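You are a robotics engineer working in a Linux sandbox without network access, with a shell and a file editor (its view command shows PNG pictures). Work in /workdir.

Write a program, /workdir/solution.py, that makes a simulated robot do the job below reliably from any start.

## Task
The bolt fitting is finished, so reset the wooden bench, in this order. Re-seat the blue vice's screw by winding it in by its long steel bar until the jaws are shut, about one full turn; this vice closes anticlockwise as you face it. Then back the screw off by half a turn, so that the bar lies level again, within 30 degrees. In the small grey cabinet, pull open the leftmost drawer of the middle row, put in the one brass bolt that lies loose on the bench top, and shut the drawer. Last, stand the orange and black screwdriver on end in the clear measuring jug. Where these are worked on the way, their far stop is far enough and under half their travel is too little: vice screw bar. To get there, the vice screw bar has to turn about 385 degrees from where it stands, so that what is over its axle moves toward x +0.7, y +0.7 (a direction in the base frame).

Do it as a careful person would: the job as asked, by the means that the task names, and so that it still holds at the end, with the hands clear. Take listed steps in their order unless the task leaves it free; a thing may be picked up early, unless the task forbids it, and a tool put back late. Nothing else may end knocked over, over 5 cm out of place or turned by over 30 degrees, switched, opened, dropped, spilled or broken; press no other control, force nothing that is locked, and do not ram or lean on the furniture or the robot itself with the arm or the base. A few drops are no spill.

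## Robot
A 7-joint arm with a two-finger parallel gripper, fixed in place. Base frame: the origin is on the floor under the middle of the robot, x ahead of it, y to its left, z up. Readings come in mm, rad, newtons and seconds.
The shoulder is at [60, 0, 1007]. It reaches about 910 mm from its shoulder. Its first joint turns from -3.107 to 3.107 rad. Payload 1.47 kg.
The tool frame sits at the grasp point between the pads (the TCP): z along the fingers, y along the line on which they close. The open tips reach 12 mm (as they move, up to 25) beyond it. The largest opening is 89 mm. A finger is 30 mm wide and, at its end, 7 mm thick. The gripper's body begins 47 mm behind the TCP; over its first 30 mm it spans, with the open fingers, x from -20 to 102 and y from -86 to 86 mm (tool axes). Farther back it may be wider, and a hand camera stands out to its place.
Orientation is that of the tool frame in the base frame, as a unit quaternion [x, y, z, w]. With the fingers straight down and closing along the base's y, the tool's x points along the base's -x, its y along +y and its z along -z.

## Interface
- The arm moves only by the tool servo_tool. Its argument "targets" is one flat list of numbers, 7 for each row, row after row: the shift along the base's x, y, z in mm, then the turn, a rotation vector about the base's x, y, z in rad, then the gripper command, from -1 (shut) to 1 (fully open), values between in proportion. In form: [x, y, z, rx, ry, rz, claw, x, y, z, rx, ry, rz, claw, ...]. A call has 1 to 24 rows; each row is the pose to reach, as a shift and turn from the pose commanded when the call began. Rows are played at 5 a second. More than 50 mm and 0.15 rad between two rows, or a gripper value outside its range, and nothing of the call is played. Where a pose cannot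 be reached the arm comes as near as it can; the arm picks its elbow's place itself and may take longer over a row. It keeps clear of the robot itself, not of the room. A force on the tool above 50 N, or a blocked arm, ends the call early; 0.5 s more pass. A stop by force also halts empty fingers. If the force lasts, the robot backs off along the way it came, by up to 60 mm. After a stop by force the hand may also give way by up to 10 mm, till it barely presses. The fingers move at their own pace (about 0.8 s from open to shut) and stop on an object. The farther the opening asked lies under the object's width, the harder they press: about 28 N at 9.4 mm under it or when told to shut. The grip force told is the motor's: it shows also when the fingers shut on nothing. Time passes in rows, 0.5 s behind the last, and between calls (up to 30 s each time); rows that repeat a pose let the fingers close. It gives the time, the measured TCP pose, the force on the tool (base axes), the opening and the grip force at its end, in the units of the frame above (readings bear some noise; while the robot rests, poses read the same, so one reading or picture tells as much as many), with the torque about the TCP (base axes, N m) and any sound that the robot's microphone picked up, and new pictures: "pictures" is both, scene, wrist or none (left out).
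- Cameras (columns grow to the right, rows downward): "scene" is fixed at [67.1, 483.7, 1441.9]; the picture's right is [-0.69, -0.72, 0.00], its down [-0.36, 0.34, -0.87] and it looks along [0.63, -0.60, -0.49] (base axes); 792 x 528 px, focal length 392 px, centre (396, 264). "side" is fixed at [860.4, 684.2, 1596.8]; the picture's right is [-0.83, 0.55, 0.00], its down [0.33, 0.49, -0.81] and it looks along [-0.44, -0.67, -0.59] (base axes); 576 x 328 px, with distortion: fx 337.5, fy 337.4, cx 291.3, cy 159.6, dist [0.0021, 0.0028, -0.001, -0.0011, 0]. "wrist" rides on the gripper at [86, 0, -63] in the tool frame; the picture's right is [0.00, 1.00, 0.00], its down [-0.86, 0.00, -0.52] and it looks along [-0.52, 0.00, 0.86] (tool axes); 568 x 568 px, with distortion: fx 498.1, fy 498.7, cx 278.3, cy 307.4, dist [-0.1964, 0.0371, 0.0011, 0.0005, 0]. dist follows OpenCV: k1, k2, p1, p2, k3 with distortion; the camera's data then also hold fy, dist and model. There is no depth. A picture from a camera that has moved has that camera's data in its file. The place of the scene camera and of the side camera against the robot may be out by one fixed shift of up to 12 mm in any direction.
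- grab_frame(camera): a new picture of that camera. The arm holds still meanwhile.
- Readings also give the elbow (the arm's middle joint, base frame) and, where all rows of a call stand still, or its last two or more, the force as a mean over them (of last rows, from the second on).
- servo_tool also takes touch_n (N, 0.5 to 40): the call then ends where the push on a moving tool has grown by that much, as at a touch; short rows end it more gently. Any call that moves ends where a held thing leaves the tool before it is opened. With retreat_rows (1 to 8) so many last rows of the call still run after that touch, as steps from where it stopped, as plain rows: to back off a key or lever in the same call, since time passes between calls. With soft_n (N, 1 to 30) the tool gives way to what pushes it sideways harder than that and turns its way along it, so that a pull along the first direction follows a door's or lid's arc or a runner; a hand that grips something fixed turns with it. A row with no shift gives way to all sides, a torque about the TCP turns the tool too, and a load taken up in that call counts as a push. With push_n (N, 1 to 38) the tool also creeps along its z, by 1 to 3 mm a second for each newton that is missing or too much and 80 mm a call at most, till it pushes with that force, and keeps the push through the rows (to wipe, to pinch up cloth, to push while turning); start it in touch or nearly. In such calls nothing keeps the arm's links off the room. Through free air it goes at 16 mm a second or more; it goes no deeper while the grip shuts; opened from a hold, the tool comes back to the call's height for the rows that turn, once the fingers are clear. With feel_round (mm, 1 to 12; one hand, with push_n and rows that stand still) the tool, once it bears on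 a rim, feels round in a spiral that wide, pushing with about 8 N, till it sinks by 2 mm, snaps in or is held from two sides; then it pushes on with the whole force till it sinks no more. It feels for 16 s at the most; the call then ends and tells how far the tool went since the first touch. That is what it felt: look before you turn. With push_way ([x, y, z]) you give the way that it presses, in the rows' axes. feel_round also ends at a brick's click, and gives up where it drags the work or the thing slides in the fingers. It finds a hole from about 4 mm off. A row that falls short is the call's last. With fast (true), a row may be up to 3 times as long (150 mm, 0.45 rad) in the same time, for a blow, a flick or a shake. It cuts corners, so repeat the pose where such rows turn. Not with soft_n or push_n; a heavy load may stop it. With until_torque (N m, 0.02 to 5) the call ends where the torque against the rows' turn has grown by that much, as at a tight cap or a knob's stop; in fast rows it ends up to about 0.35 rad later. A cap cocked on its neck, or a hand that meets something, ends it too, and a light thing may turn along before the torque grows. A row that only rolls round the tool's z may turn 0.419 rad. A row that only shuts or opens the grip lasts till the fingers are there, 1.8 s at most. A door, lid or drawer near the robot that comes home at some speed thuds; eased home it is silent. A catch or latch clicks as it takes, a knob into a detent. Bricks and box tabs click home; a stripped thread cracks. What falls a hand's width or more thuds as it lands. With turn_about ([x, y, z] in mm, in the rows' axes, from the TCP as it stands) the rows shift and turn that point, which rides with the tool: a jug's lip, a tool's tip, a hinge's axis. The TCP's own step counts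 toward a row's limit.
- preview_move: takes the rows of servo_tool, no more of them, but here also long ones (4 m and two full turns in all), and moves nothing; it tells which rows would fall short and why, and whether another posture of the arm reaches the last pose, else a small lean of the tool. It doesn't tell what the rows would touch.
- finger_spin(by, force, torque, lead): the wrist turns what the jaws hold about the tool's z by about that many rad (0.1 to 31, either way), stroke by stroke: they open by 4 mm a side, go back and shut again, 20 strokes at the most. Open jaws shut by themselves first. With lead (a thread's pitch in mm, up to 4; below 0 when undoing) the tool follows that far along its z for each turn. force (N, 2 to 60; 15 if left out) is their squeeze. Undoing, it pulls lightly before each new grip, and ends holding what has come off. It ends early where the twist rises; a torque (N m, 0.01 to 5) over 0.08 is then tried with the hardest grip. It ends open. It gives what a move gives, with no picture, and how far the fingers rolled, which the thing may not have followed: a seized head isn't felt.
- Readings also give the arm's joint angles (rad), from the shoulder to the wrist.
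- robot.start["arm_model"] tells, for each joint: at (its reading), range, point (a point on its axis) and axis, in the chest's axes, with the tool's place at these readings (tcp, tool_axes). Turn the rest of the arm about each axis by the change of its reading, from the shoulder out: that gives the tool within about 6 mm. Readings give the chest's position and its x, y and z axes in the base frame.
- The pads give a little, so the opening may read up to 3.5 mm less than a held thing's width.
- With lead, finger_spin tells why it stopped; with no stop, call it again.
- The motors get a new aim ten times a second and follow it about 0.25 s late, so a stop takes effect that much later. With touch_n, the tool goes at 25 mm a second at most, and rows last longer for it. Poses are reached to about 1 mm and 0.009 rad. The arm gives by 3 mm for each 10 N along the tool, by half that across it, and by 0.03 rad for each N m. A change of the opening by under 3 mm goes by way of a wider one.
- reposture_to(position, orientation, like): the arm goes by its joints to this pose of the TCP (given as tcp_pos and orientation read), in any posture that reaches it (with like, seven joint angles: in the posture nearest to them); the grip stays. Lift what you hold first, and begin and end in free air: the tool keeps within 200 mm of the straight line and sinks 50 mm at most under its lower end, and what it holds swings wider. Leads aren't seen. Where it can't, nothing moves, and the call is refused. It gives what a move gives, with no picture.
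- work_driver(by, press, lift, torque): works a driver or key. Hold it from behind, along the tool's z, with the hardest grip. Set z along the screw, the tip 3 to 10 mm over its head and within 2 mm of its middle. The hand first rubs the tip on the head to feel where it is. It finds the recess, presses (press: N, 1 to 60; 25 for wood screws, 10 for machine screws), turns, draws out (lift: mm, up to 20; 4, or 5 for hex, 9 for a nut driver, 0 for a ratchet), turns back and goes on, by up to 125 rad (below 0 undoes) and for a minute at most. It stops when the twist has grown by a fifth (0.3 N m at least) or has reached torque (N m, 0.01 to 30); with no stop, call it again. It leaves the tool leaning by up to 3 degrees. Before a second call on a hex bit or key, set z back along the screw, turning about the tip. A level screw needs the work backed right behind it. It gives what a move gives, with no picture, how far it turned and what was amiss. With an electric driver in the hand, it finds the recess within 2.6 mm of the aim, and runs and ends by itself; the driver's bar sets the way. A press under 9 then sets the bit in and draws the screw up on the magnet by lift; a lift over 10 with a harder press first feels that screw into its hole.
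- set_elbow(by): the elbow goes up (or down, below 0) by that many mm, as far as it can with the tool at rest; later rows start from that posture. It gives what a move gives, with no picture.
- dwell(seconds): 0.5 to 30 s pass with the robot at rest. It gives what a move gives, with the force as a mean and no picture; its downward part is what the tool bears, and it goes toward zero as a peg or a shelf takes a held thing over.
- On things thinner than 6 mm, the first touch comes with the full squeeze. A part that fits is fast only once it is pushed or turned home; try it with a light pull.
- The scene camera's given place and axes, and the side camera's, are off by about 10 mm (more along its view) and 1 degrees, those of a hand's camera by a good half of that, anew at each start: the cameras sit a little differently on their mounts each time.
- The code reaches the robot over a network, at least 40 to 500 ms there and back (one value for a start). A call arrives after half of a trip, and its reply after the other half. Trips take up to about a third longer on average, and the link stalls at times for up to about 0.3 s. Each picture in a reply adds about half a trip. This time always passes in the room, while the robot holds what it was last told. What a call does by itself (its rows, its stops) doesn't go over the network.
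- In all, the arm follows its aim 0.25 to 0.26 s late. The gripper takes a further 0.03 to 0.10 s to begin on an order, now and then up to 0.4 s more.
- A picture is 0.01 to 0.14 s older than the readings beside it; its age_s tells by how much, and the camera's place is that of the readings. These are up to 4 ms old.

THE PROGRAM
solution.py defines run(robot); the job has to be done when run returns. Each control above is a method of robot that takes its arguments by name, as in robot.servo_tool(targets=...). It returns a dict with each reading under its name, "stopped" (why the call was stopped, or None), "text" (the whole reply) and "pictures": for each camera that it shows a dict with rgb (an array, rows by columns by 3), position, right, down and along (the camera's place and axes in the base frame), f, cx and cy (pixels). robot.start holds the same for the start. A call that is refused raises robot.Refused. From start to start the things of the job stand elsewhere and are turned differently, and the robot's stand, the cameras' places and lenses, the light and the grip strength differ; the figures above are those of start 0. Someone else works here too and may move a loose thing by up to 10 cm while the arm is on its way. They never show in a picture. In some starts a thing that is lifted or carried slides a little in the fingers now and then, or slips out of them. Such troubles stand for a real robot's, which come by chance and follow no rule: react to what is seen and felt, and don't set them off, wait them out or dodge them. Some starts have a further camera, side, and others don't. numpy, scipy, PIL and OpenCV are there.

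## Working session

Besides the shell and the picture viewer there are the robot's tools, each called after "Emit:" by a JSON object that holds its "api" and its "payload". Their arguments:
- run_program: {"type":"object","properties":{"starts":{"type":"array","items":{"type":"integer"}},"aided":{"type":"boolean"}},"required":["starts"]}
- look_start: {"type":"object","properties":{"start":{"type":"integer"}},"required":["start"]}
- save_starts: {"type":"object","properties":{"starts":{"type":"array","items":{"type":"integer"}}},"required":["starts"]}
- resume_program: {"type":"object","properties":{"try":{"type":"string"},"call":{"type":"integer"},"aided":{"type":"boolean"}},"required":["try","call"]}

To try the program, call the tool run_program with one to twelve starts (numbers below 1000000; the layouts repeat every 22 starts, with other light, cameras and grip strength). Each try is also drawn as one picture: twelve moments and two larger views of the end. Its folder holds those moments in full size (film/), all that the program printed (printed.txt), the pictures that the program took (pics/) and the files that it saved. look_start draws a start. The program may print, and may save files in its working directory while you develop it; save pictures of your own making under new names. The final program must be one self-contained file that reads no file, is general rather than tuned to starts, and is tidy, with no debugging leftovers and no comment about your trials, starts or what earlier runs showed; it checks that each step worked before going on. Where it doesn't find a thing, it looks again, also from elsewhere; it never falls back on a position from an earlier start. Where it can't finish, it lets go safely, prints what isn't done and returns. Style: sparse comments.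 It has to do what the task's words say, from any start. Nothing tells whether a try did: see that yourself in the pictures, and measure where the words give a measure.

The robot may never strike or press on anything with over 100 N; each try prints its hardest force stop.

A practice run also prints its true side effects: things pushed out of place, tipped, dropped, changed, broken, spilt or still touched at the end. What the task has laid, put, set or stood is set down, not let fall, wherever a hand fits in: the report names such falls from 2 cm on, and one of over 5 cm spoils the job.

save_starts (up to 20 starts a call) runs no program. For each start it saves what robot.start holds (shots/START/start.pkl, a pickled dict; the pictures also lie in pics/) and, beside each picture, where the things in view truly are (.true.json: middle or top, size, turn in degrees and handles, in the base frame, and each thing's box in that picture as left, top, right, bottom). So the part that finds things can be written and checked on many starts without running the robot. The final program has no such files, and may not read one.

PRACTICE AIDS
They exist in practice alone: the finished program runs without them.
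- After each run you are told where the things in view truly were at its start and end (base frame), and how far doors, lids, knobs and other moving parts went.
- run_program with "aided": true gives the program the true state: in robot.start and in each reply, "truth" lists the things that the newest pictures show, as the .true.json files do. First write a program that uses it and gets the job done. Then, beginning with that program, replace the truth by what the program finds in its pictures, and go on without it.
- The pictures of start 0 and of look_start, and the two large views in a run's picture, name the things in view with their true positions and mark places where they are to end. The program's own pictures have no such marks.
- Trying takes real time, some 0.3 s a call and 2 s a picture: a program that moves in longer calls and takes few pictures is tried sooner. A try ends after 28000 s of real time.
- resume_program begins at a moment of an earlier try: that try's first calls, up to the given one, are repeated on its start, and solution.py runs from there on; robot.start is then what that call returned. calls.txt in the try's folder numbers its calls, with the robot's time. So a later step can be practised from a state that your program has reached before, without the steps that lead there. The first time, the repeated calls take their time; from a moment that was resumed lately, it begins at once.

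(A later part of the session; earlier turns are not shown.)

```bash
cd /workdir; ls; ls src tools runs; wc -l src/*.py; cat src/a_head.py src/b_motion.py
```

```text
__pycache__
pics
runs
shots
solution.py
src
start0
tools
view
runs:
003_start0
004_start0
005_start0
006_start0
007_start0
008_start0
009_start0
010_start0
011_start1
012_start10
012_start14
012_start19
012_start20
012_start23
012_start26
012_start33
012_start39
012_start6
012_start9
013_start0

src:
a_head.py
b_motion.py
c_camera.py
d_things.py
e_scene.py
f_job.py

tools:
base.py
build.sh
collect.py
dat.py
dev.py
env.py
mont.py
ortho.py
showlog.py
summ.py
   76 src/a_head.py
  368 src/b_motion.py
  197 src/c_camera.py
  298 src/d_things.py
  173 src/e_scene.py
  421 src/f_job.py
 1533 total
"""Resets the wooden bench: vice screw, brass bolt into its drawer, screwdriver into the jug."""
from contextlib import suppress
from copy import copy
from itertools import combinations, product

import cv2
import numpy as np
from scipy.optimize import least_squares, minimize
from scipy.spatial import cKDTree
from scipy.spatial.transform import Rotation

UP = np.array([0.0, 0.0, 1.0])
FINE_CIRCLE = np.array([(np.cos(a), np.sin(a), 0.0) for a in np.radians(np.arange(0, 360, 3))])
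CIRCLE = FINE_CIRCLE[::5]


class Trouble(Exception):
    """A step can't be done or didn't work."""


class Blocked(Trouble):
    """The arm has no clear way there."""


class Slipped(Trouble):
    """What the fingers held has left them."""


def unit(v):
    v = np.asarray(v, float)
    return v / np.linalg.norm(v, axis=-1, keepdims=True)


def heading(angle):
    return np.array([np.cos(angle), np.sin(angle), 0.0])


def bearing(v):
    return np.arctan2(v[1], v[0])


def wrap(angle, period=2 * np.pi):
    return (angle + period / 2) % period - period / 2


def turn(axis, degrees):
    return Rotation.from_rotvec(unit(axis) * np.radians(degrees)).as_matrix()


def axes_from(z, x):
    z = unit(z)
    x = unit(x - z * (x @ z))
    return np.column_stack([x, np.cross(z, x), z])


def between(start, end, step, swing):
    """Evenly spaced poses after start, up to and including end."""
    (p0, r0), (p1, r1) = start, end
    w = Rotation.from_matrix(r1 @ r0.T).as_rotvec()
    n = int(max(1, np.ceil(np.linalg.norm(p1 - p0) / step), np.ceil(np.linalg.norm(w) / swing)))
    return [(p0 + (p1 - p0) * k / n, Rotation.from_rotvec(w * k / n).as_matrix() @ r0) for k in range(1, n + 1)]


class Place:
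    """An upright frame: x into the thing as one faces it, y to the left, z up."""

    def __init__(self, origin, yaw):
        self.origin, self.yaw = np.asarray(origin, float), float(yaw)
        self.x, self.y = heading(yaw), heading(yaw + np.pi / 2)
        self.axes = np.column_stack([self.x, self.y, UP])

    def at(self, *local):
        return self.origin + np.asarray(local[0] if len(local) == 1 else local, float) @ self.axes.T

    def local(self, points):
        return (points - self.origin) @ self.axes


# ---------------------------------------------------------------- room model

class Box:
    def __init__(self, place, low, high):
        self.place = place
        self.middle, self.half = (np.add(low, high)) / 2, np.subtract(high, low) / 2

    def distance(self, points):
        d = np.abs(self.place.local(points) - self.middle) - self.half
        return np.linalg.norm(np.maximum(d, 0), axis=-1) + np.minimum(d.max(axis=-1), 0)


class Cloud:
    def __init__(self, points, radius):
        self.tree, self.radius = cKDTree(points), radius

    def distance(self, points):
        return np.minimum(self.tree.query(points, distance_upper_bound=170)[0], 170) - self.radius


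class Cone:
    """An upright tapered vessel, solid or as its wall alone."""

    def __init__(self, foot, low_radius, high_radius, height, hollow=False):
        self.foot, self.hollow = foot, hollow
        self.start, self.side = np.array([low_radius, 0.0]), np.array([high_radius - low_radius, height])

    def distance(self, points):
        d = points - self.foot
        flat = np.stack([np.hypot(d[..., 0], d[..., 1]), d[..., 2]], -1) - self.start
        share = np.clip(flat @ self.side / (self.side @ self.side), 0, 1)
        off = flat - share[..., None] * self.side
        wall = np.linalg.norm(off, axis=-1)
        if self.hollow:
            return wall
        return np.where(off[..., 0] < 0, np.maximum(flat[..., 1] - self.side[1], -wall), wall)


class Beyond:
    """All that is farther from an upright axis than reach and lower than height."""

    def __init__(self, axis, reach, height):
        self.axis, self.reach, self.height = axis, reach, height

    def distance(self, points):
        return np.maximum(self.reach - np.linalg.norm((points - self.axis)[..., :2], axis=-1), points[..., 2] - self.height)


class Room:
    """Named obstacles. Fingers and held things may come down to the bench, the rest stays over its clutter."""
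    CLUTTER = 30.0

    def __init__(self):
        self.things = {}
        self.bench = None

    def clearance(self, centres, radii, low_ok, without=(), extra=()):
        gap = np.full(centres.shape[:-1], 200.0)
        for thing in [t for name, t in self.things.items() if name not in without] + list(extra):
            gap = np.minimum(gap, thing.distance(centres) - radii)
        if self.bench is not None:
            lowered = centres - UP * np.where(low_ok, -12.0, self.CLUTTER)[:, None]
            gap = np.minimum(gap, self.bench.distance(lowered) - radii)
        return gap.min(axis=-1)


# ---------------------------------------------------------------- the robot's shape and kinematics

MAX_OPENING = 89.0
MAST = np.array([-100.0, 170.0])
CAMERA_AT = np.array([86.0, 0.0, -63.0])
CAMERA_AXES = axes_from([-0.5167, 0.0, 0.8562], np.array([0.0, 1.0, 0.0]))


def tip_reach(opening):
    """How far the fingertips reach beyond the TCP."""
    return np.sqrt(55.0 ** 2 - (opening / 2 - 8.2) ** 2) - 30.0


def fingers(opening):
    """Each finger as spheres in the tool frame: x, y, z, radius."""
    h, tip = opening / 2, tip_reach(opening)
    rows = [(0, 24 + 0.9 * h, -39 - 0.3 * h, 12), (0, h + 8, tip - 50, 12)]
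    for x in (-10, 10):
        rows += [(x, h + 4, tip - 5, 5), (x * 0.8, h + 7, tip - 18, 7), (x * 0.8, h + 7, tip - 34, 7)]
    return [np.array(rows) * [1, side, 1, 1] for side in (-1, 1)]


def hand_spheres(opening, load=()):
    """The hand and its load as spheres; a fifth number tells whether the sphere may come down to the bench."""
    rows = [(0, 0, -170, 45, 0), (0, 0, -210, 45, 0), (0, 0, -247, 55, 0), (0, 0, -77, 30, 0),
            (92, 0, -73, 21, 0), (65, 0, -100, 9, 0), (-38, 0, -95, 18, 0), (-38, 0, -120, 18, 0)]
    for s in (-1, 1):
        rows += [(0, s * 24, -77, 30, 0), (0, s * 18, -110, 36, 0), (0, s * 16, -140, 37, 0),
                 (0, s * (41 + 0.39 * opening), -48 - 0.225 * opening, 12, 0)]
    return np.array(rows + [(*row, 1) for part in (*fingers(opening), load) for row in part], float)


def hand_clearance(room, pos, rot, hand, **options):
    centres = pos[..., None, :] + np.einsum("...ij,kj->...ki", rot, hand[:, :3])
    return room.clearance(centres, hand[:, 3], hand[:, 4] > 0, **options)


class Kinematics:
    """Forward and inverse kinematics for many postures at once."""

    def __init__(self, start):
        model = start["arm_model"]
        origin, axes = np.array(start["chest position"], float), np.array(start["chest axes"], float).T
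        self.zero, self.limits = np.array(model["at"]), np.array(model["range"])
        self.points = np.array(model["point"]) @ axes.T + origin
        self.axes = unit(np.array(model["axis"]) @ axes.T)
        self.tcp, self.tool = axes @ model["tcp"] + origin, axes @ np.array(model["tool_axes"]).T
        self.skew = np.cross(self.axes[:, None, :], np.eye(3)).transpose(0, 2, 1)
        self.shoulder = self.points[1]
        self.low, self.high = self.limits[:, 0] + 0.1, self.limits[:, 1] - 0.1
        self.low[3], self.high[3] = 0.42, 2.95

    def forward(self, q):
        rot, shift = np.tile(np.eye(3), (len(q), 1, 1)), np.zeros((len(q), 3))
        points, axes = np.empty((len(q), 7, 3)), np.empty((len(q), 7, 3))
        for i, (k, d) in enumerate(zip(self.skew, (q - self.zero).T[..., None, None])):
            points[:, i], axes[:, i] = rot @ self.points[i] + shift, rot @ self.axes[i]
            rot = rot @ (np.eye(3) + np.sin(d) * k + (1 - np.cos(d)) * (k @ k))
            shift = points[:, i] - rot @ self.points[i]
        return rot @ self.tcp + shift, rot @ self.tool, points, axes

    def solve(self, pos, rot, q, steps, swivel=None):
        """Damped least squares; with swivel, the spare freedom goes to that third joint angle and off the limits."""
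        for step in range(steps + 1):
            p, r, points, axes = self.forward(q)
            error = np.hstack([(pos - p) / 300, Rotation.from_matrix(rot @ r.transpose(0, 2, 1)).as_rotvec()])
            if step == steps:
                return q, 300 * np.linalg.norm(error, axis=1)
            jac = np.concatenate([np.cross(axes, p[:, None] - points) / 300, axes], axis=2)
            inverse = jac @ np.linalg.inv(jac.transpose(0, 2, 1) @ jac + 1e-3 * np.eye(6))
            wish = np.zeros_like(q)
            if swivel is not None and step < steps - 6:
                wish = 0.8 * (np.maximum(self.low + 0.5 - q, 0) - np.maximum(q - self.high + 0.5, 0))
                wish[:, 2] += 0.3 * (swivel - q[:, 2])
            change = wish + np.einsum("nij,nj->ni", inverse, error - np.einsum("nij,ni->nj", jac, wish))
            change *= np.minimum(1, 0.5 / (np.abs(change).max(axis=1, keepdims=True) + 1e-9))
            q = np.clip(q + change, self.low, self.high)

    def strain(self, q):
        near = np.maximum(self.low + 0.4 - q, 0) + np.maximum(q - self.high + 0.4, 0)
        leaning_back = np.maximum(-0.5 - q[:, 1], 0)
        return 12 * (near ** 2).sum(axis=1) + 0.25 * q[:, 2] ** 2 + 0.08 * q[:, 4] ** 2 + 3 * leaning_back ** 2

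    def clearance(self, q, room, hand, **options):
        """Least gap of hand and arm to the room, and to the robot's own column, upper arm and mast."""
        pos, rot, p, a = self.forward(q)
        links = [(p[:, 4] + s * a[:, 5], 55) for s in (-40, 40)] + [(p[:, 4] - s * a[:, 4], 58) for s in (90, 180, 270)]
        links += [(p[:, 3] + s * a[:, 3], 62) for s in (-45, 45)] + [(p[:, 2], 65)]
        centres = np.concatenate([pos[:, None] + np.einsum("nij,kj->nki", rot, hand[:, :3]),
                                  np.stack([c for c, _ in links], 1)], 1)
        radii = np.r_[hand[:, 3], [r for _, r in links]]
        gap = room.clearance(centres, radii, np.r_[hand[:, 4] > 0, np.zeros(len(links), bool)], **options)
        mast = np.linalg.norm(centres[..., :2] - MAST, axis=-1) - 30 - np.clip(centres[..., 2] - 1380, 0, 100)
        gap = np.minimum(gap, (mast - radii).min(axis=1))
        outer = len(hand) + 2
        for end in (p[:, 2], np.broadcast_to(self.shoulder - UP * 300, pos.shape)):
            d, span = centres[:, :outer] - self.shoulder, (end - self.shoulder)[:, None]
            share = np.clip((d * span).sum(-1) / (span * span).sum(-1), 0, 1)
            off = np.linalg.norm(d - share[..., None] * span, axis=-1)
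            gap = np.minimum(gap, (off - 85 - radii[:outer]).min(axis=1))
        return gap


# ---------------------------------------------------------------- moving

class Option:
    """One way to do something: a run of tool poses, how much it is disliked, and notes for its user."""

    def __init__(self, poses, cost, hand, **notes):
        self.poses, self.cost, self.hand = poses, cost, hand
        self.__dict__.update(notes)


class Arm:
    def __init__(self, robot, room):
        self.robot, self.room = robot, room
        self.kin = Kinematics(robot.start)
        self.random = np.random.default_rng(0)
        self.opening = min(float(robot.start["width"]), MAX_OPENING)
        self.load, self.held = (), None
        self.take(robot.start)

    def take(self, reply, aim=None):
        self.reply, self.stopped = reply, reply["stopped"]
        self.pos, self.rot = np.array(reply["tcp_pos"], float), Rotation.from_quat(reply["orientation"]).as_matrix()
        self.q, self.width = np.array(reply["joint angles"], float), float(reply["width"])
        self.force = np.array(reply["ft_force"], float)
        self.arrived = aim is not None and not self.stopped and np.linalg.norm(aim[0] - self.pos) < 5 \
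            and Rotation.from_matrix(aim[1] @ self.rot.T).magnitude() < 0.05
        self.aim = aim if self.arrived else (self.pos, self.rot)
        if self.held:
            width = float(self.robot.dwell(seconds=0.8)["width"]) if self.stopped else self.width
            if width < 0.5 * self.held:
                self.load, self.held, self.width = (), None, width
                raise Slipped("what the fingers held has slipped out")

    @property
    def hand(self):
        return hand_spheres(max(self.width, 0.0), self.load)

    @property
    def tip(self):
        return self.pos + self.rot[:, 2] * tip_reach(self.width)

    def follow(self, poses, **options):
        """Plays the poses as rows; tells whether the last one was reached."""
        claw = float(np.clip(2 * self.opening / MAX_OPENING - 1, -1, 1))
        for first in range(0, len(poses), 24):
            part, (p0, r0) = poses[first:first + 24], self.aim
            rows = [[*(p - p0), *Rotation.from_matrix(r @ r0.T).as_rotvec(), claw] for p, r in part]
            self.take(self.robot.servo_tool(targets=[float(v) for row in rows for v in row], **options), part[-1])
            if self.stopped:
                break
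        return self.arrived

    def line(self, pos, rot=None, step=35.0, swing=0.12, **options):
        end = (np.asarray(pos, float), self.aim[1] if rot is None else rot)
        return self.follow(between(self.aim, end, step, swing), **options)

    def shift(self, by, **options):
        return self.line(self.aim[0] + by, **options)

    def grip(self, opening):
        self.opening, self.held = opening, None
        self.follow([self.aim])

    def seize(self, least, most):
        """Shuts the fingers; tells whether they hold something of such a width."""
        self.grip(0.0)
        self.held = self.width if least < self.width < most else None
        return self.held is not None

    def carry(self, centres, radii):
        self.load = np.column_stack([(centres - self.pos) @ self.rot, radii])

    def choose(self, options, margin=6.0, batch=24, most=144, **room_options):
        """The cheapest options that the arm can follow without touching anything, with a posture for each."""
        kept = []
        for option in options:
            path = option.poses[:1]
            for pose in option.poses[1:]:
                path += between(path[-1], pose, 45.0, 0.3)
            option.path = np.array([p for p, _ in path]), np.array([r for _, r in path])
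            option.gap = hand_clearance(self.room, *option.path, option.hand, **room_options).min()
            if option.gap >= margin:
                option.total = option.cost + 0.06 * max(0.0, 25 - option.gap)
                kept.append(option)
        kept = sorted(kept, key=lambda o: o.total)[:most]
        found = []
        for first in range(0, len(kept), batch):
            if found and kept[first].total + 0.4 > found[0].total:
                break
            found = sorted(found + self.postures(kept[first:first + batch], room_options), key=lambda o: o.total)
        return found

    def postures(self, options, room_options):
        kin, count = self.kin, max(len(o.path[0]) for o in options)
        seeds = [(s, q5, q6, q7) for s, q5, q6 in ((0, 0, 1.3), (0, 0, -0.6), (0, 1.5, 1.2), (0, -1.5, 1.2),
                                                   (0.8, 0, 1.0), (-0.8, 0, 1.0)) for q7 in (-1.8, 1.8)]
        owner = np.repeat(np.arange(len(options)), len(seeds) + 1)
        index = [np.minimum(np.arange(count), len(o.path[0]) - 1) for o in options]
        pos, rot = (np.array([o.path[part][i] for o, i in zip(options, index)])[owner] for part in (0, 1))
        q = []
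        for option in options:
            facing = bearing(option.path[0][0] - 150 * option.path[1][0][:, 2] - kin.shoulder)
            q += [self.q] + [(facing - s, 0.2, s, 1.5, q5, q6, q7) for s, q5, q6, q7 in seeds]
        q = np.clip(np.array(q, float), kin.low, kin.high)
        q, miss = kin.solve(pos[:, 0], rot[:, 0], q, 36, swivel=q[:, 2].copy())
        first, strain, alive = q.copy(), kin.strain(q), miss < 2
        trail = [first]
        for k in range(1, count):
            if alive.any():
                q[alive], miss[alive] = kin.solve(pos[alive, k], rot[alive, k], q[alive], 4)
            alive &= (miss < 2) & (np.abs(q - trail[-1]).max(axis=1) < 0.9)
            strain = np.maximum(strain, kin.strain(q))
            trail.append(q.copy())
        trail, found = np.array(trail), []
        cost = strain + 0.07 * np.abs(first - self.q).sum(axis=1)
        for n, option in enumerate(options):
            for i in sorted(np.flatnonzero(alive & (owner == n)), key=cost.__getitem__):
                gap = kin.clearance(trail[:len(option.path[0]), i], self.room, option.hand, **room_options).min()
                if gap >= min(option.gap, 15) - 3:
                    option.q, option.total = first[i], option.total + cost[i]
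                    found.append(option)
                    break
        return found

    def routes(self, goal, **room_options):
        """Clear joint paths to goal, best first: the straight one, then ones by way of a further posture."""
        kin, hand, start = self.kin, self.hand, self.q
        ends = kin.clearance(np.array([start, goal]), self.room, hand, **room_options)
        share = np.linspace(0, 1, 25)[1:, None]
        needed = np.minimum(22, np.minimum(ends[0] - 3 + 120 * share, ends[1] - 3 + 120 * (1 - share))[:, 0])
        for count, spread in ((1, 0.0), (120, 0.3), (300, 0.6)):
            blend = self.random.uniform(0.2, 0.8, (count, 1)) if spread else 0.5
            via = start + blend * (goal - start) + spread * self.random.normal(size=(count, 7))
            via = np.clip(via, kin.limits[:, 0] + 0.02, kin.limits[:, 1] - 0.02)
            half = 2 * share[:12]
            paths = np.concatenate([start + half * (via - start)[:, None], via[:, None] + half * (goal - via)[:, None]], 1)
            gaps = kin.clearance(paths.reshape(-1, 7), self.room, hand, **room_options).reshape(count, -1)
            cost = np.linalg.norm(via - start, axis=1) + np.linalg.norm(goal - via, axis=1)
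            cost += 0.004 * np.maximum(50 - gaps, 0).sum(axis=1)
            if len(self.load):
                tcp = kin.forward(paths.reshape(-1, 7))[0]
                over = self.room.bench.distance(tcp * [1, 1, 0] + UP * self.room.bench.place.origin[2])
                cost += (0.0002 * tcp[:, 2] + 0.01 * over).reshape(count, -1).sum(axis=1)
            for i in [i for i in np.argsort(cost) if (gaps[i] >= needed).all()][:2]:
                yield np.vstack([start, paths[i]]), spread > 0

    def hops(self, path, bent):
        """Splits a joint path into moves along which the tool stays near a straight line."""
        tcp, stops, here = self.kin.forward(path)[0], [], 0
        while here < len(path) - 1:
            last = len(path) // 2 if bent and here < len(path) // 2 else len(path) - 1
            for there in range(last, here, -1):
                part = tcp[here:there + 1]
                bulge = np.linalg.norm(part - np.linspace(part[0], part[-1], len(part)), axis=1).max()
                if bulge < 80 and part[:, 2].min() > min(part[0, 2], part[-1, 2]) - 25:
                    break
            stops.append(path[there])
            here = there
        return stops

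    def travel(self, option, **room_options):
        """Goes through free air to the option's first pose, in its posture."""
        for _ in range(3):
            for path, bent in self.routes(option.q, **room_options):
                stops, moved = self.hops(path, bent), False
                poses = list(zip(*self.kin.forward(np.array(stops))[:2]))[:-1] + [option.poses[0]]
                try:
                    for q, (pos, rot) in zip(stops, poses):
                        self.take(self.robot.reposture_to(
                            position=[float(v) for v in pos], like=[float(v) for v in q],
                            orientation=[float(v) for v in Rotation.from_matrix(rot).as_quat()]), (pos, rot))
                        moved = True
                        if self.stopped:
                            raise Trouble("the arm was stopped on its way: " + self.stopped)
                    return True
                except self.robot.Refused:
                    if moved:
                        break
            else:
                break
        return False

    def reach(self, options, what, margin=6.0, **room_options):
        """Goes to the start of the best of these options and returns it."""
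        for option in self.choose(options, margin, **room_options)[:4]:
            if self.travel(option):
                return option
        raise Blocked("no clear way to " + what)


def camera_pose(eye, target, roll=0.0):
    """The tool pose that aims the hand camera; roll 0 has the camera on the side away from the robot."""
    along = unit(target - eye)
    outward = unit(target * [1, 1, 0])
    down = turn(along, roll) @ unit(np.cross(along, np.cross(-UP - outward, along)))
    rot = np.column_stack([np.cross(down, along), down, along]) @ CAMERA_AXES.T
    return eye - rot @ CAMERA_AT, rot
```

```bash
cd /workdir; cat src/f_job.py
```

```text
# ---------------------------------------------------------------- the vice

class ViceWork:
    """The shut fingers push the bar round like a peg. Angles run anticlockwise from the right, as one faces the vice."""
    RADIUS, DEPTH, WIND = 56.0, 17.0, 385.0

    def __init__(self, arm, scene):
        self.arm, self.scene, self.vice = arm, scene, scene.vice

    def peg(self, rot, angle, wound, out=0.0):
        a = np.radians(angle)
        crossing = self.vice.at(BAR_X + SCREW_PITCH * wound / 360, -self.RADIUS * np.cos(a),
                                SCREW_HEIGHT + self.RADIUS * np.sin(a))
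        return crossing + rot[:, 2] * (self.DEPTH - tip_reach(0) - out), rot

    def options(self, angle):
        vice, hand = self.vice, hand_spheres(0)
        for yaw, pitch, roll in product((0, 10, -10, 17, -17, 24, -24, 30, -30), (0, 12), (0, 90, -90)):
            rot = turn(UP, yaw) @ turn(vice.y, pitch) @ turn(vice.x, roll) @ axes_from(vice.x, UP)
            poses = [self.peg(rot, angle, 0, 70)] + [self.peg(rot, angle + a, 0) for a in range(0, 361, 45)]
            yield Option(poses, abs(yaw) / 25 + pitch / 30 + abs(roll) / 200, hand[hand[:, 2] < -15], half=7 if roll else 15)

    def enter(self, angle, wound):
        """Puts the peg in beside the bar; gives the tool's axes and the peg's lag behind a level bar."""
        self.arm.grip(0.0)
        option = self.arm.reach(self.options(angle), "the vice's bar", margin=2)
        rot = option.poses[0][1]
        if not self.arm.line(*self.peg(rot, angle, wound), touch_n=6):
            self.arm.line(*option.poses[0])
            raise Trouble("the fingers met something on the way in beside the bar")
        return rot, np.degrees(np.arcsin((option.half + 4.5) / self.RADIUS))

    def circle(self, rot, start, end, wound, force):
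        """Moves the peg round and gives the angle that it got to; wound gives the screw's turn for a peg angle."""
        arm, angles = self.arm, np.linspace(start, end, int(abs(end - start) // 10) + 2)[1:]
        for part in np.array_split(angles, len(angles) // 16 + 1):
            arm.follow([self.peg(rot, a, wound(a)) for a in part], touch_n=force)
            if arm.stopped:
                _, y, z = self.vice.local(arm.pos + rot[:, 2] * (tip_reach(0) - self.DEPTH))
                return part.mean() + wrap(np.degrees(np.arctan2(z - SCREW_HEIGHT, -y)) - part.mean(), 360)
        return end

    def leave(self, rot, angle, away, wound):
        angle = self.circle(rot, angle, angle + away, lambda a: wound, 15)
        self.arm.line(*self.peg(rot, angle, wound, 70))

    def read_bar(self):
        views = []
        for aside, pitch in ((0, 22), (-20, 40), (20, 10)):
            views += self.scene.look_at(self.vice.at(BAR_X, 0, SCREW_HEIGHT), self.vice.yaw + np.radians(aside), pitch, 300)
            angle, clearness = bar_angle(views, self.vice) if views else (0, 0)
            note("bar", angle, clearness)
            if clearness > 1.15:
                return angle
        raise Trouble("the vice's bar can't be made out")

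    def wind_in(self):
        first = 180 - self.read_bar()
        self.rot, self.lag = self.enter(first - 65, 0)

        def wound(angle):
            return np.clip(angle + self.lag - first, 0, self.WIND)

        expected, self.angle = first + self.WIND - self.lag, first - 65
        for force in (14, 24):
            self.angle = self.circle(self.rot, self.angle, expected + 50, wound, force)
            note("stop", self.angle, expected, self.arm.force)
            if self.angle > expected - 15:
                break
        if not self.arm.stopped or abs(self.angle - expected) > 35:
            self.leave(self.rot, self.angle, -20, wound(self.angle))
            raise Trouble("the jaws didn't come to a stop after about one turn")

    def back_off(self):
        end, left = self.angle + 2 * self.lag - 362, self.WIND - 180
        angle = self.circle(self.rot, self.angle, end, lambda a: left + np.clip(a - end, 0, 180), 30)
        self.leave(self.rot, angle, 25, left)
        if abs(angle - end) > 45:
            raise Trouble("the screw doesn't turn back")
        for _ in range(3):
            tilt = self.read_bar()
            if abs(tilt) < 14:
                return
            rot, lag = self.enter(90 - tilt, left)
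            angle = self.circle(rot, 90 - tilt, 90 + np.sign(tilt) * (90 - lag), lambda a: left, 20)
            self.leave(rot, angle, -25 * np.sign(tilt), left)
        raise Trouble("the bar doesn't lie level")


# ---------------------------------------------------------------- the drawer

class DrawerWork:
    OPENING, PULL = 72.0, 120.0

    def __init__(self, arm, scene):
        self.arm, self.scene, self.cabinet = arm, scene, scene.cabinet
        self.out, self.home = 0.0, None

    def options(self, pulling):
        cabinet = self.cabinet
        for tilt, camera in ((15, 1), (8, 1), (22, 1), (15, -1), (28, -1), (40, -1)):
            rot, t = turn(cabinet.y, tilt) @ axes_from(cabinet.x, UP * camera), np.radians(tilt)
            face = cabinet.at(-15 * np.sin(t), DRAWER_Y, TAB_HEIGHT - 8 * np.tan(t)) - rot[:, 2] * tip_reach(self.OPENING)
            outs = (self.out + 45, 20) + ((self.PULL + 45,) if pulling else ())
            yield Option([(face - cabinet.x * out, rot) for out in outs], abs(tilt - 15) / 20 + (camera < 0),
                         hand_spheres(self.OPENING), face=face)

    def press_home(self, pulling):
        """Presses on the drawer's front, a finger on each side of the tab; gives how far short of shut it stopped."""
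        arm = self.arm
        arm.grip(self.OPENING)
        option = arm.reach(self.options(pulling), "the drawer", margin=2, without=("drawer",))
        arm.line(option.face + self.cabinet.x * 10, step=12, touch_n=7)
        note("face", (option.face - arm.pos) @ self.cabinet.x, arm.force, arm.stopped)
        return (option.face - arm.pos) @ self.cabinet.x if arm.stopped else -np.inf

    def note_out(self, out):
        self.out = max(out, 0.0)
        low, high = (-self.out - 16, DRAWER_Y - 46, DRAWER_FLOOR - 4), (0, DRAWER_Y + 46, DRAWER_TOP)
        self.arm.room.things["drawer"] = Box(self.cabinet, low, high)
        self.scene.screens["drawer"] = self.cabinet.at(corners(low, high))

    def open(self):
        arm, outward = self.arm, -self.cabinet.x
        for _ in range(4):
            self.home = self.press_home(pulling=True)
            self.note_out(0.0)
            if abs(self.home) < 9:
                arm.shift(outward * (tip_reach(TAB_WIDTH) - tip_reach(self.OPENING) + 3))
                start = arm.pos
                with suppress(Slipped):
                    if arm.seize(TAB_WIDTH - 6, TAB_WIDTH + 4):
                        note("tab", arm.width, arm.force)
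                        arm.shift(outward * self.PULL, step=12, touch_n=25)
                self.note_out((arm.pos - start) @ outward)
                note("pulled", self.out, arm.width, arm.force)
            done = arm.held and self.out > self.PULL - 12
            arm.grip(self.OPENING)
            arm.shift(outward * 40)
            if done:
                return
        raise Trouble("the drawer doesn't come open")

    def shut(self):
        for _ in range(3):
            short = self.press_home(pulling=False) - self.home
            self.arm.shift(-self.cabinet.x * 50)
            self.note_out(short)
            if abs(short) < 3:
                return
        raise Trouble("the drawer doesn't go home")


# ---------------------------------------------------------------- loose things

class Fetching:
    """Picks up one loose thing and, where it must, lays it down again."""
    name, widths, spine, period = None, None, None, 2 * np.pi

    def __init__(self, arm, scene):
        self.arm, self.scene = arm, scene
        self.grip = None

    def pick(self, approach):
        """Finds the thing afresh, looks once more from just above it, shuts the fingers on it and lifts it."""
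        arm, scene = self.arm, self.scene
        for _ in range(6):
            place, views = scene.locate(self.name)
            scene.recheck("jug", views)
            option = approach(place)
            arm.grip(option.opening)
            seen = scene.recheck(self.name, scene.snap(), reach=100)
            if seen is None:
                continue
            turned = wrap(seen.yaw - place.yaw, self.period)
            note("seen", seen.origin - place.origin, np.degrees(turned))
            if np.linalg.norm(seen.origin - place.origin) > 8 or abs(turned) > 0.12:
                continue
            swing = turn(UP, np.degrees(turned))
            above, down = ((seen.origin + swing @ (p - place.origin), swing @ r) for p, r in option.poses[:2])
            arm.line(*above)
            if self.descend(*down) and arm.seize(*self.widths):
                note("held", arm.width, arm.force)
                scene.snap()
                self.grip = seen.local(arm.pos), seen.axes.T @ arm.rot
                arm.carry(seen.at(self.spine[:, :3]), self.spine[:, 3])
                arm.room.things.pop(self.name, None)
                arm.shift(UP * 8)
                arm.line((above[0] + down[0]) / 2)
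                return option
            note("missed", arm.width, arm.force)
            arm.grip(option.opening)
            arm.line(*above)
        raise Trouble("the %s can't be gripped" % self.name)

    def descend(self, pos, rot):
        return self.arm.line(pos, rot, step=20, touch_n=4) or self.arm.pos[2] - pos[2] < 3

    def lost(self):
        """After a slip, the thing is first looked for under the hand."""
        note("slipped", self.arm.pos)
        spot = np.clip(self.scene.bench.local(self.arm.tip)[:2], self.scene.low + 50, self.scene.high - 50)
        self.scene.loose[self.name] = Place(self.scene.bench.at(*spot, 0), 0)

    def lay_down(self):
        """Sets what the fingers hold on the clearest wood within reach."""
        arm, scene, options = self.arm, self.scene, []
        spots = scene.bench.at(grid(np.arange(90, 300, 40), np.arange(scene.low[1] + 150, scene.high[1] - 150, 50), [0]))
        for spot, yaw in product(spots.reshape(-1, 3), np.radians(np.arange(0, 360, 45))):
            place = Place(spot, scene.bench.yaw + yaw)
            place.origin = spot - place.x * self.spine[0, 0] / 2
            under = place.at(self.spine[:, :3] * [1, 1, 0])
            if scene.bench.local(under)[:, 0].min() < 40:
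                continue
            wood = seen_mean(scene.overview, on_wood, under[:, None] + CIRCLE[::4] * 25).mean()
            room = min(thing.distance(spot + UP * 60) for thing in arm.room.things.values())
            pos, rot = place.at(self.grip[0]), place.axes @ self.grip[1]
            options.append(Option([(pos + UP * 70, rot), (pos + UP * 3, rot)], 6 * (1 - wood) + max(170 - room, 0) / 40,
                                  arm.hand, place=place))
        option = arm.reach(options, "a free spot on the bench", margin=8)
        arm.line(option.poses[1][0] - UP * 15, step=10, touch_n=3)
        arm.grip(arm.width + 18)
        arm.load = ()
        arm.line(*option.poses[0])
        scene.remember(self.name, option.place)


class BoltWork(Fetching):
    name, widths, period = "bolt", (3, 12), np.pi
    spine = np.array([(x, 0, 4, 6) for x in (-20, 0, 20)], float)

    def __init__(self, arm, scene, drawer):
        super().__init__(arm, scene)
        self.drawer, self.cabinet = drawer, scene.cabinet

    def grips(self, bolt):
        for flip, skew, pitch in product((0, 180), (0, 20, -20, 40, -40), (0, 12, -12, 24, -24, 32, -32)):
            opening, along = 22 + abs(skew) * 0.4, heading(bolt.yaw + np.radians(flip + skew))
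            rot = turn(np.cross(UP, along), pitch) @ axes_from(-UP, along)
            corner = rot[:, 2] * tip_reach(opening) + rot[:, 0] * np.sign(pitch) * 15
            down = bolt.origin + along * np.sign(pitch) * 4 - corner
            yield Option([(down - rot[:, 2] * 90, rot), (down, rot)], abs(skew) / 20 + abs(pitch) / 10,
                         hand_spheres(opening), opening=opening)

    def approach(self, bolt):
        self.arm.grip(38.0)
        return self.arm.reach(self.grips(bolt), "the bolt", margin=4)

    def descend(self, pos, rot):
        """The fingertips feel for the bench and shut just over it."""
        arm = self.arm
        if arm.line(pos - rot[:, 2] * 10, rot, touch_n=4):
            arm.line(pos - UP * 8, step=3, touch_n=3)
        note("bench", arm.pos[2] - pos[2], arm.force)
        if not arm.stopped or abs(arm.pos[2] - pos[2]) > 5:
            return False
        arm.shift(UP * 1.0)
        return True

    def places(self, hand):
        cabinet = self.cabinet
        spot = cabinet.at(30 - self.drawer.out, DRAWER_Y, DRAWER_FLOOR)
        for yaw, pitch in product((0, 8, -8, 16, -16), (0, 10, 20)):
            rot = turn(UP, yaw) @ turn(cabinet.y, -pitch) @ axes_from(-UP, -cabinet.x)
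            poses = [(spot + UP * height - rot[:, 2] * tip_reach(6), rot) for height in (125, 25)]
            yield Option(poses, abs(yaw) / 12 + pitch / 15, hand)

    def lay_in_drawer(self):
        arm = self.arm
        above, down = arm.reach(self.places(arm.hand), "the open drawer", margin=4, without=("drawer",)).poses
        if arm.line(down[0] + UP * 15, step=20, touch_n=4):
            arm.line(down[0] - UP * 25, step=4, touch_n=3)
        height = self.cabinet.local(arm.tip)[2] - DRAWER_FLOOR
        note("over floor", height, arm.force)
        if height < 40:
            arm.shift(UP * 1.5)
            arm.grip(13.0)
            arm.load = ()
        arm.line(*above)
        if arm.held:
            raise Trouble("the fingers don't get down into the drawer")

    def brass_in_drawer(self):
        """How many square millimetres of brass show on the drawer's floor."""
        cabinet, out = self.cabinet, self.drawer.out
        self.arm.grip(MAX_OPENING)
        views = self.scene.look_at(cabinet.at(-out / 2, DRAWER_Y, DRAWER_FLOOR), cabinet.yaw, 75, 330)
        floor = cabinet.at(grid(np.arange(4 - out, 20), DRAWER_Y + np.arange(-41, 42), [DRAWER_FLOOR + 4]))
        return float((seen_mean(views, brass, floor) > 0).sum()) if views else np.nan

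    def stow(self):
        before = self.brass_in_drawer()
        for _ in range(5):
            try:
                self.pick(self.approach)
                self.lay_in_drawer()
            except Slipped:
                self.lost()
            after = self.brass_in_drawer()
            note("brass", before, after)
            if after > before + 80:
                return
        raise Trouble("the bolt doesn't show in the drawer")


class DriverWork(Fetching):
    name, widths, spine = "screwdriver", (24, 37), DRIVER_SPINE
    TIP_OFFSET, LEAN = 25.0, 8.0

    def grips(self, driver, standing):
        """For standing it up, the fingers take the handle's end and slant toward the tip, the camera behind them."""
        ways = product((12, 20, 5, 28), (-72, -64, -78), [1]) if standing else \
            product((0, 15, -15, 30, -30, 42, -42), (-55, -70, -40), (1, -1))
        for (tilt, at, camera), opening in product(ways, (60.0, 48.0)):
            rot, t = turn(driver.y, -tilt) @ axes_from(-UP, -camera * driver.x), np.radians(abs(tilt))
            beyond = tip_reach(33) - (DRIVER_AXIS - 2.5 - 15 * np.sin(t)) / np.cos(t)
            down = driver.at(at, 0, DRIVER_AXIS) - rot[:, 2] * beyond
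            cost = (abs(tilt - 12) / 12 + abs(at + 72) / 10 if standing else t) + (60 - opening) / 15
            yield Option([(down - rot[:, 2] * 100, rot), (down, rot)], cost, hand_spheres(opening),
                         opening=opening, standing=standing)

    def approach(self, driver):
        self.arm.grip(60.0)
        with suppress(Blocked):
            return self.arm.reach(self.grips(driver, True), "the screwdriver", margin=7, without=(self.name,))
        return self.arm.reach(self.grips(driver, False), "the screwdriver", margin=4, without=(self.name,))

    def upright(self, tip, lean, facing):
        """The tool's pose for the tip at this point and the shaft leaning by this vector, in degrees."""
        pos, rot = self.grip
        axes = axes_from(heading(facing), UP) @ np.diag([-1.0, 1.0, -1.0])
        axes = Rotation.from_rotvec(np.radians(np.cross(UP, lean))).as_matrix() @ axes
        return tip + axes @ (pos - [DRIVER_TIP, 0, DRIVER_AXIS]), axes @ rot

    def insertions(self, jug, hand):
        spot, level = jug.at(-self.TIP_OFFSET, 0, JUG_FLOOR), UP * (JUG_HEIGHT + 18)
        for aside, slant in product((0, 15, -15, 30, -30, 45, -45, 65, -65), (0, 20, 38)):
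            facing = bearing(jug.origin - self.scene.axis) + np.radians(aside)
            back = -heading(facing)
            entry = (jug.origin + back * 20 if slant else spot) + level
            poses = [self.upright(entry + back * 150, back * slant, facing), self.upright(entry, back * slant, facing),
                     self.upright(spot + UP * 8, back * 0, facing), self.upright(spot + UP * 8, -jug.x * 3, facing)]
            yield Option(poses, abs(aside) / 40 + slant / 15, hand, facing=facing, spot=spot)

    def stand_in_jug(self):
        arm, scene = self.arm, self.scene
        for _ in range(5):
            jug = scene.loose["jug"]
            wall = Cone(jug.origin, JUG_FOOT, JUG_RIM, JUG_HEIGHT, hollow=True)
            option = arm.reach(self.insertions(jug, arm.hand), "the jug", margin=4, without=("jug",), extra=[wall])
            if not self.jug_stays(jug):
                continue
            if arm.line(*option.poses[1], touch_n=3) and arm.line(*option.poses[2], step=15, touch_n=2):
                arm.shift(-UP * 25, step=3, touch_n=2)
            height = arm.pos[2] - option.poses[2][0][2] + 8
            note("floor", height, arm.force)
            scene.snap()
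            if arm.stopped and -12 < height < 24:
                arm.line(*self.upright(option.spot + UP * (height + 0.5), -jug.x * self.LEAN, option.facing), swing=0.04)
                arm.grip(arm.width + 14)
                arm.load = ()
                arm.shift(-arm.rot[:, 2] * 60 + UP * 10, step=15)
                return
            arm.line(*option.poses[1], step=15)
            arm.line(*option.poses[0])
            scene.locate("jug")
        raise Trouble("the screwdriver doesn't go into the jug")

    def jug_stays(self, jug):
        seen = self.scene.recheck("jug", self.scene.snap()) or self.scene.locate("jug")[0]
        note("jug", seen.origin - jug.origin)
        return np.linalg.norm(seen.origin - jug.origin) < 8

    def stands(self):
        scene, jug, views = self.scene, self.scene.loose["jug"], []
        self.arm.room.things["standing"] = Cone(jug.origin + UP * 130, 65, 100, 85)
        for aside, pitch in ((-20, 45), (25, 30)):
            views += scene.look_at(jug.at(0, 0, 110), bearing(jug.origin - scene.axis) + np.radians(aside), pitch, 420)
        lean = find_standing_driver(views, jug)
        note("stands", lean, find_standing_driver.debug)
        return lean is not None

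    def stand(self):
        for _ in range(6):
            self.arm.room.things.pop("standing", None)
            self.scene.locate("jug")
            try:
                if not self.pick(self.approach).standing:
                    self.lay_down()
                    continue
                self.stand_in_jug()
            except Slipped:
                self.lost()
            if self.stands():
                return
        raise Trouble("the screwdriver doesn't show standing in the jug")


# ---------------------------------------------------------------- the job

class Job:
    def __init__(self, robot):
        self.arm = Arm(robot, Room())
        self.scene = Scene(self.arm)

    def run(self):
        arm, scene = self.arm, self.scene
        scene.survey()
        vice, drawer = ViceWork(arm, scene), DrawerWork(arm, scene)
        vice.wind_in()
        vice.back_off()
        drawer.open()
        BoltWork(arm, scene, drawer).stow()
        drawer.shut()
        DriverWork(arm, scene).stand()


def run(robot):
    Job(robot).run()
```

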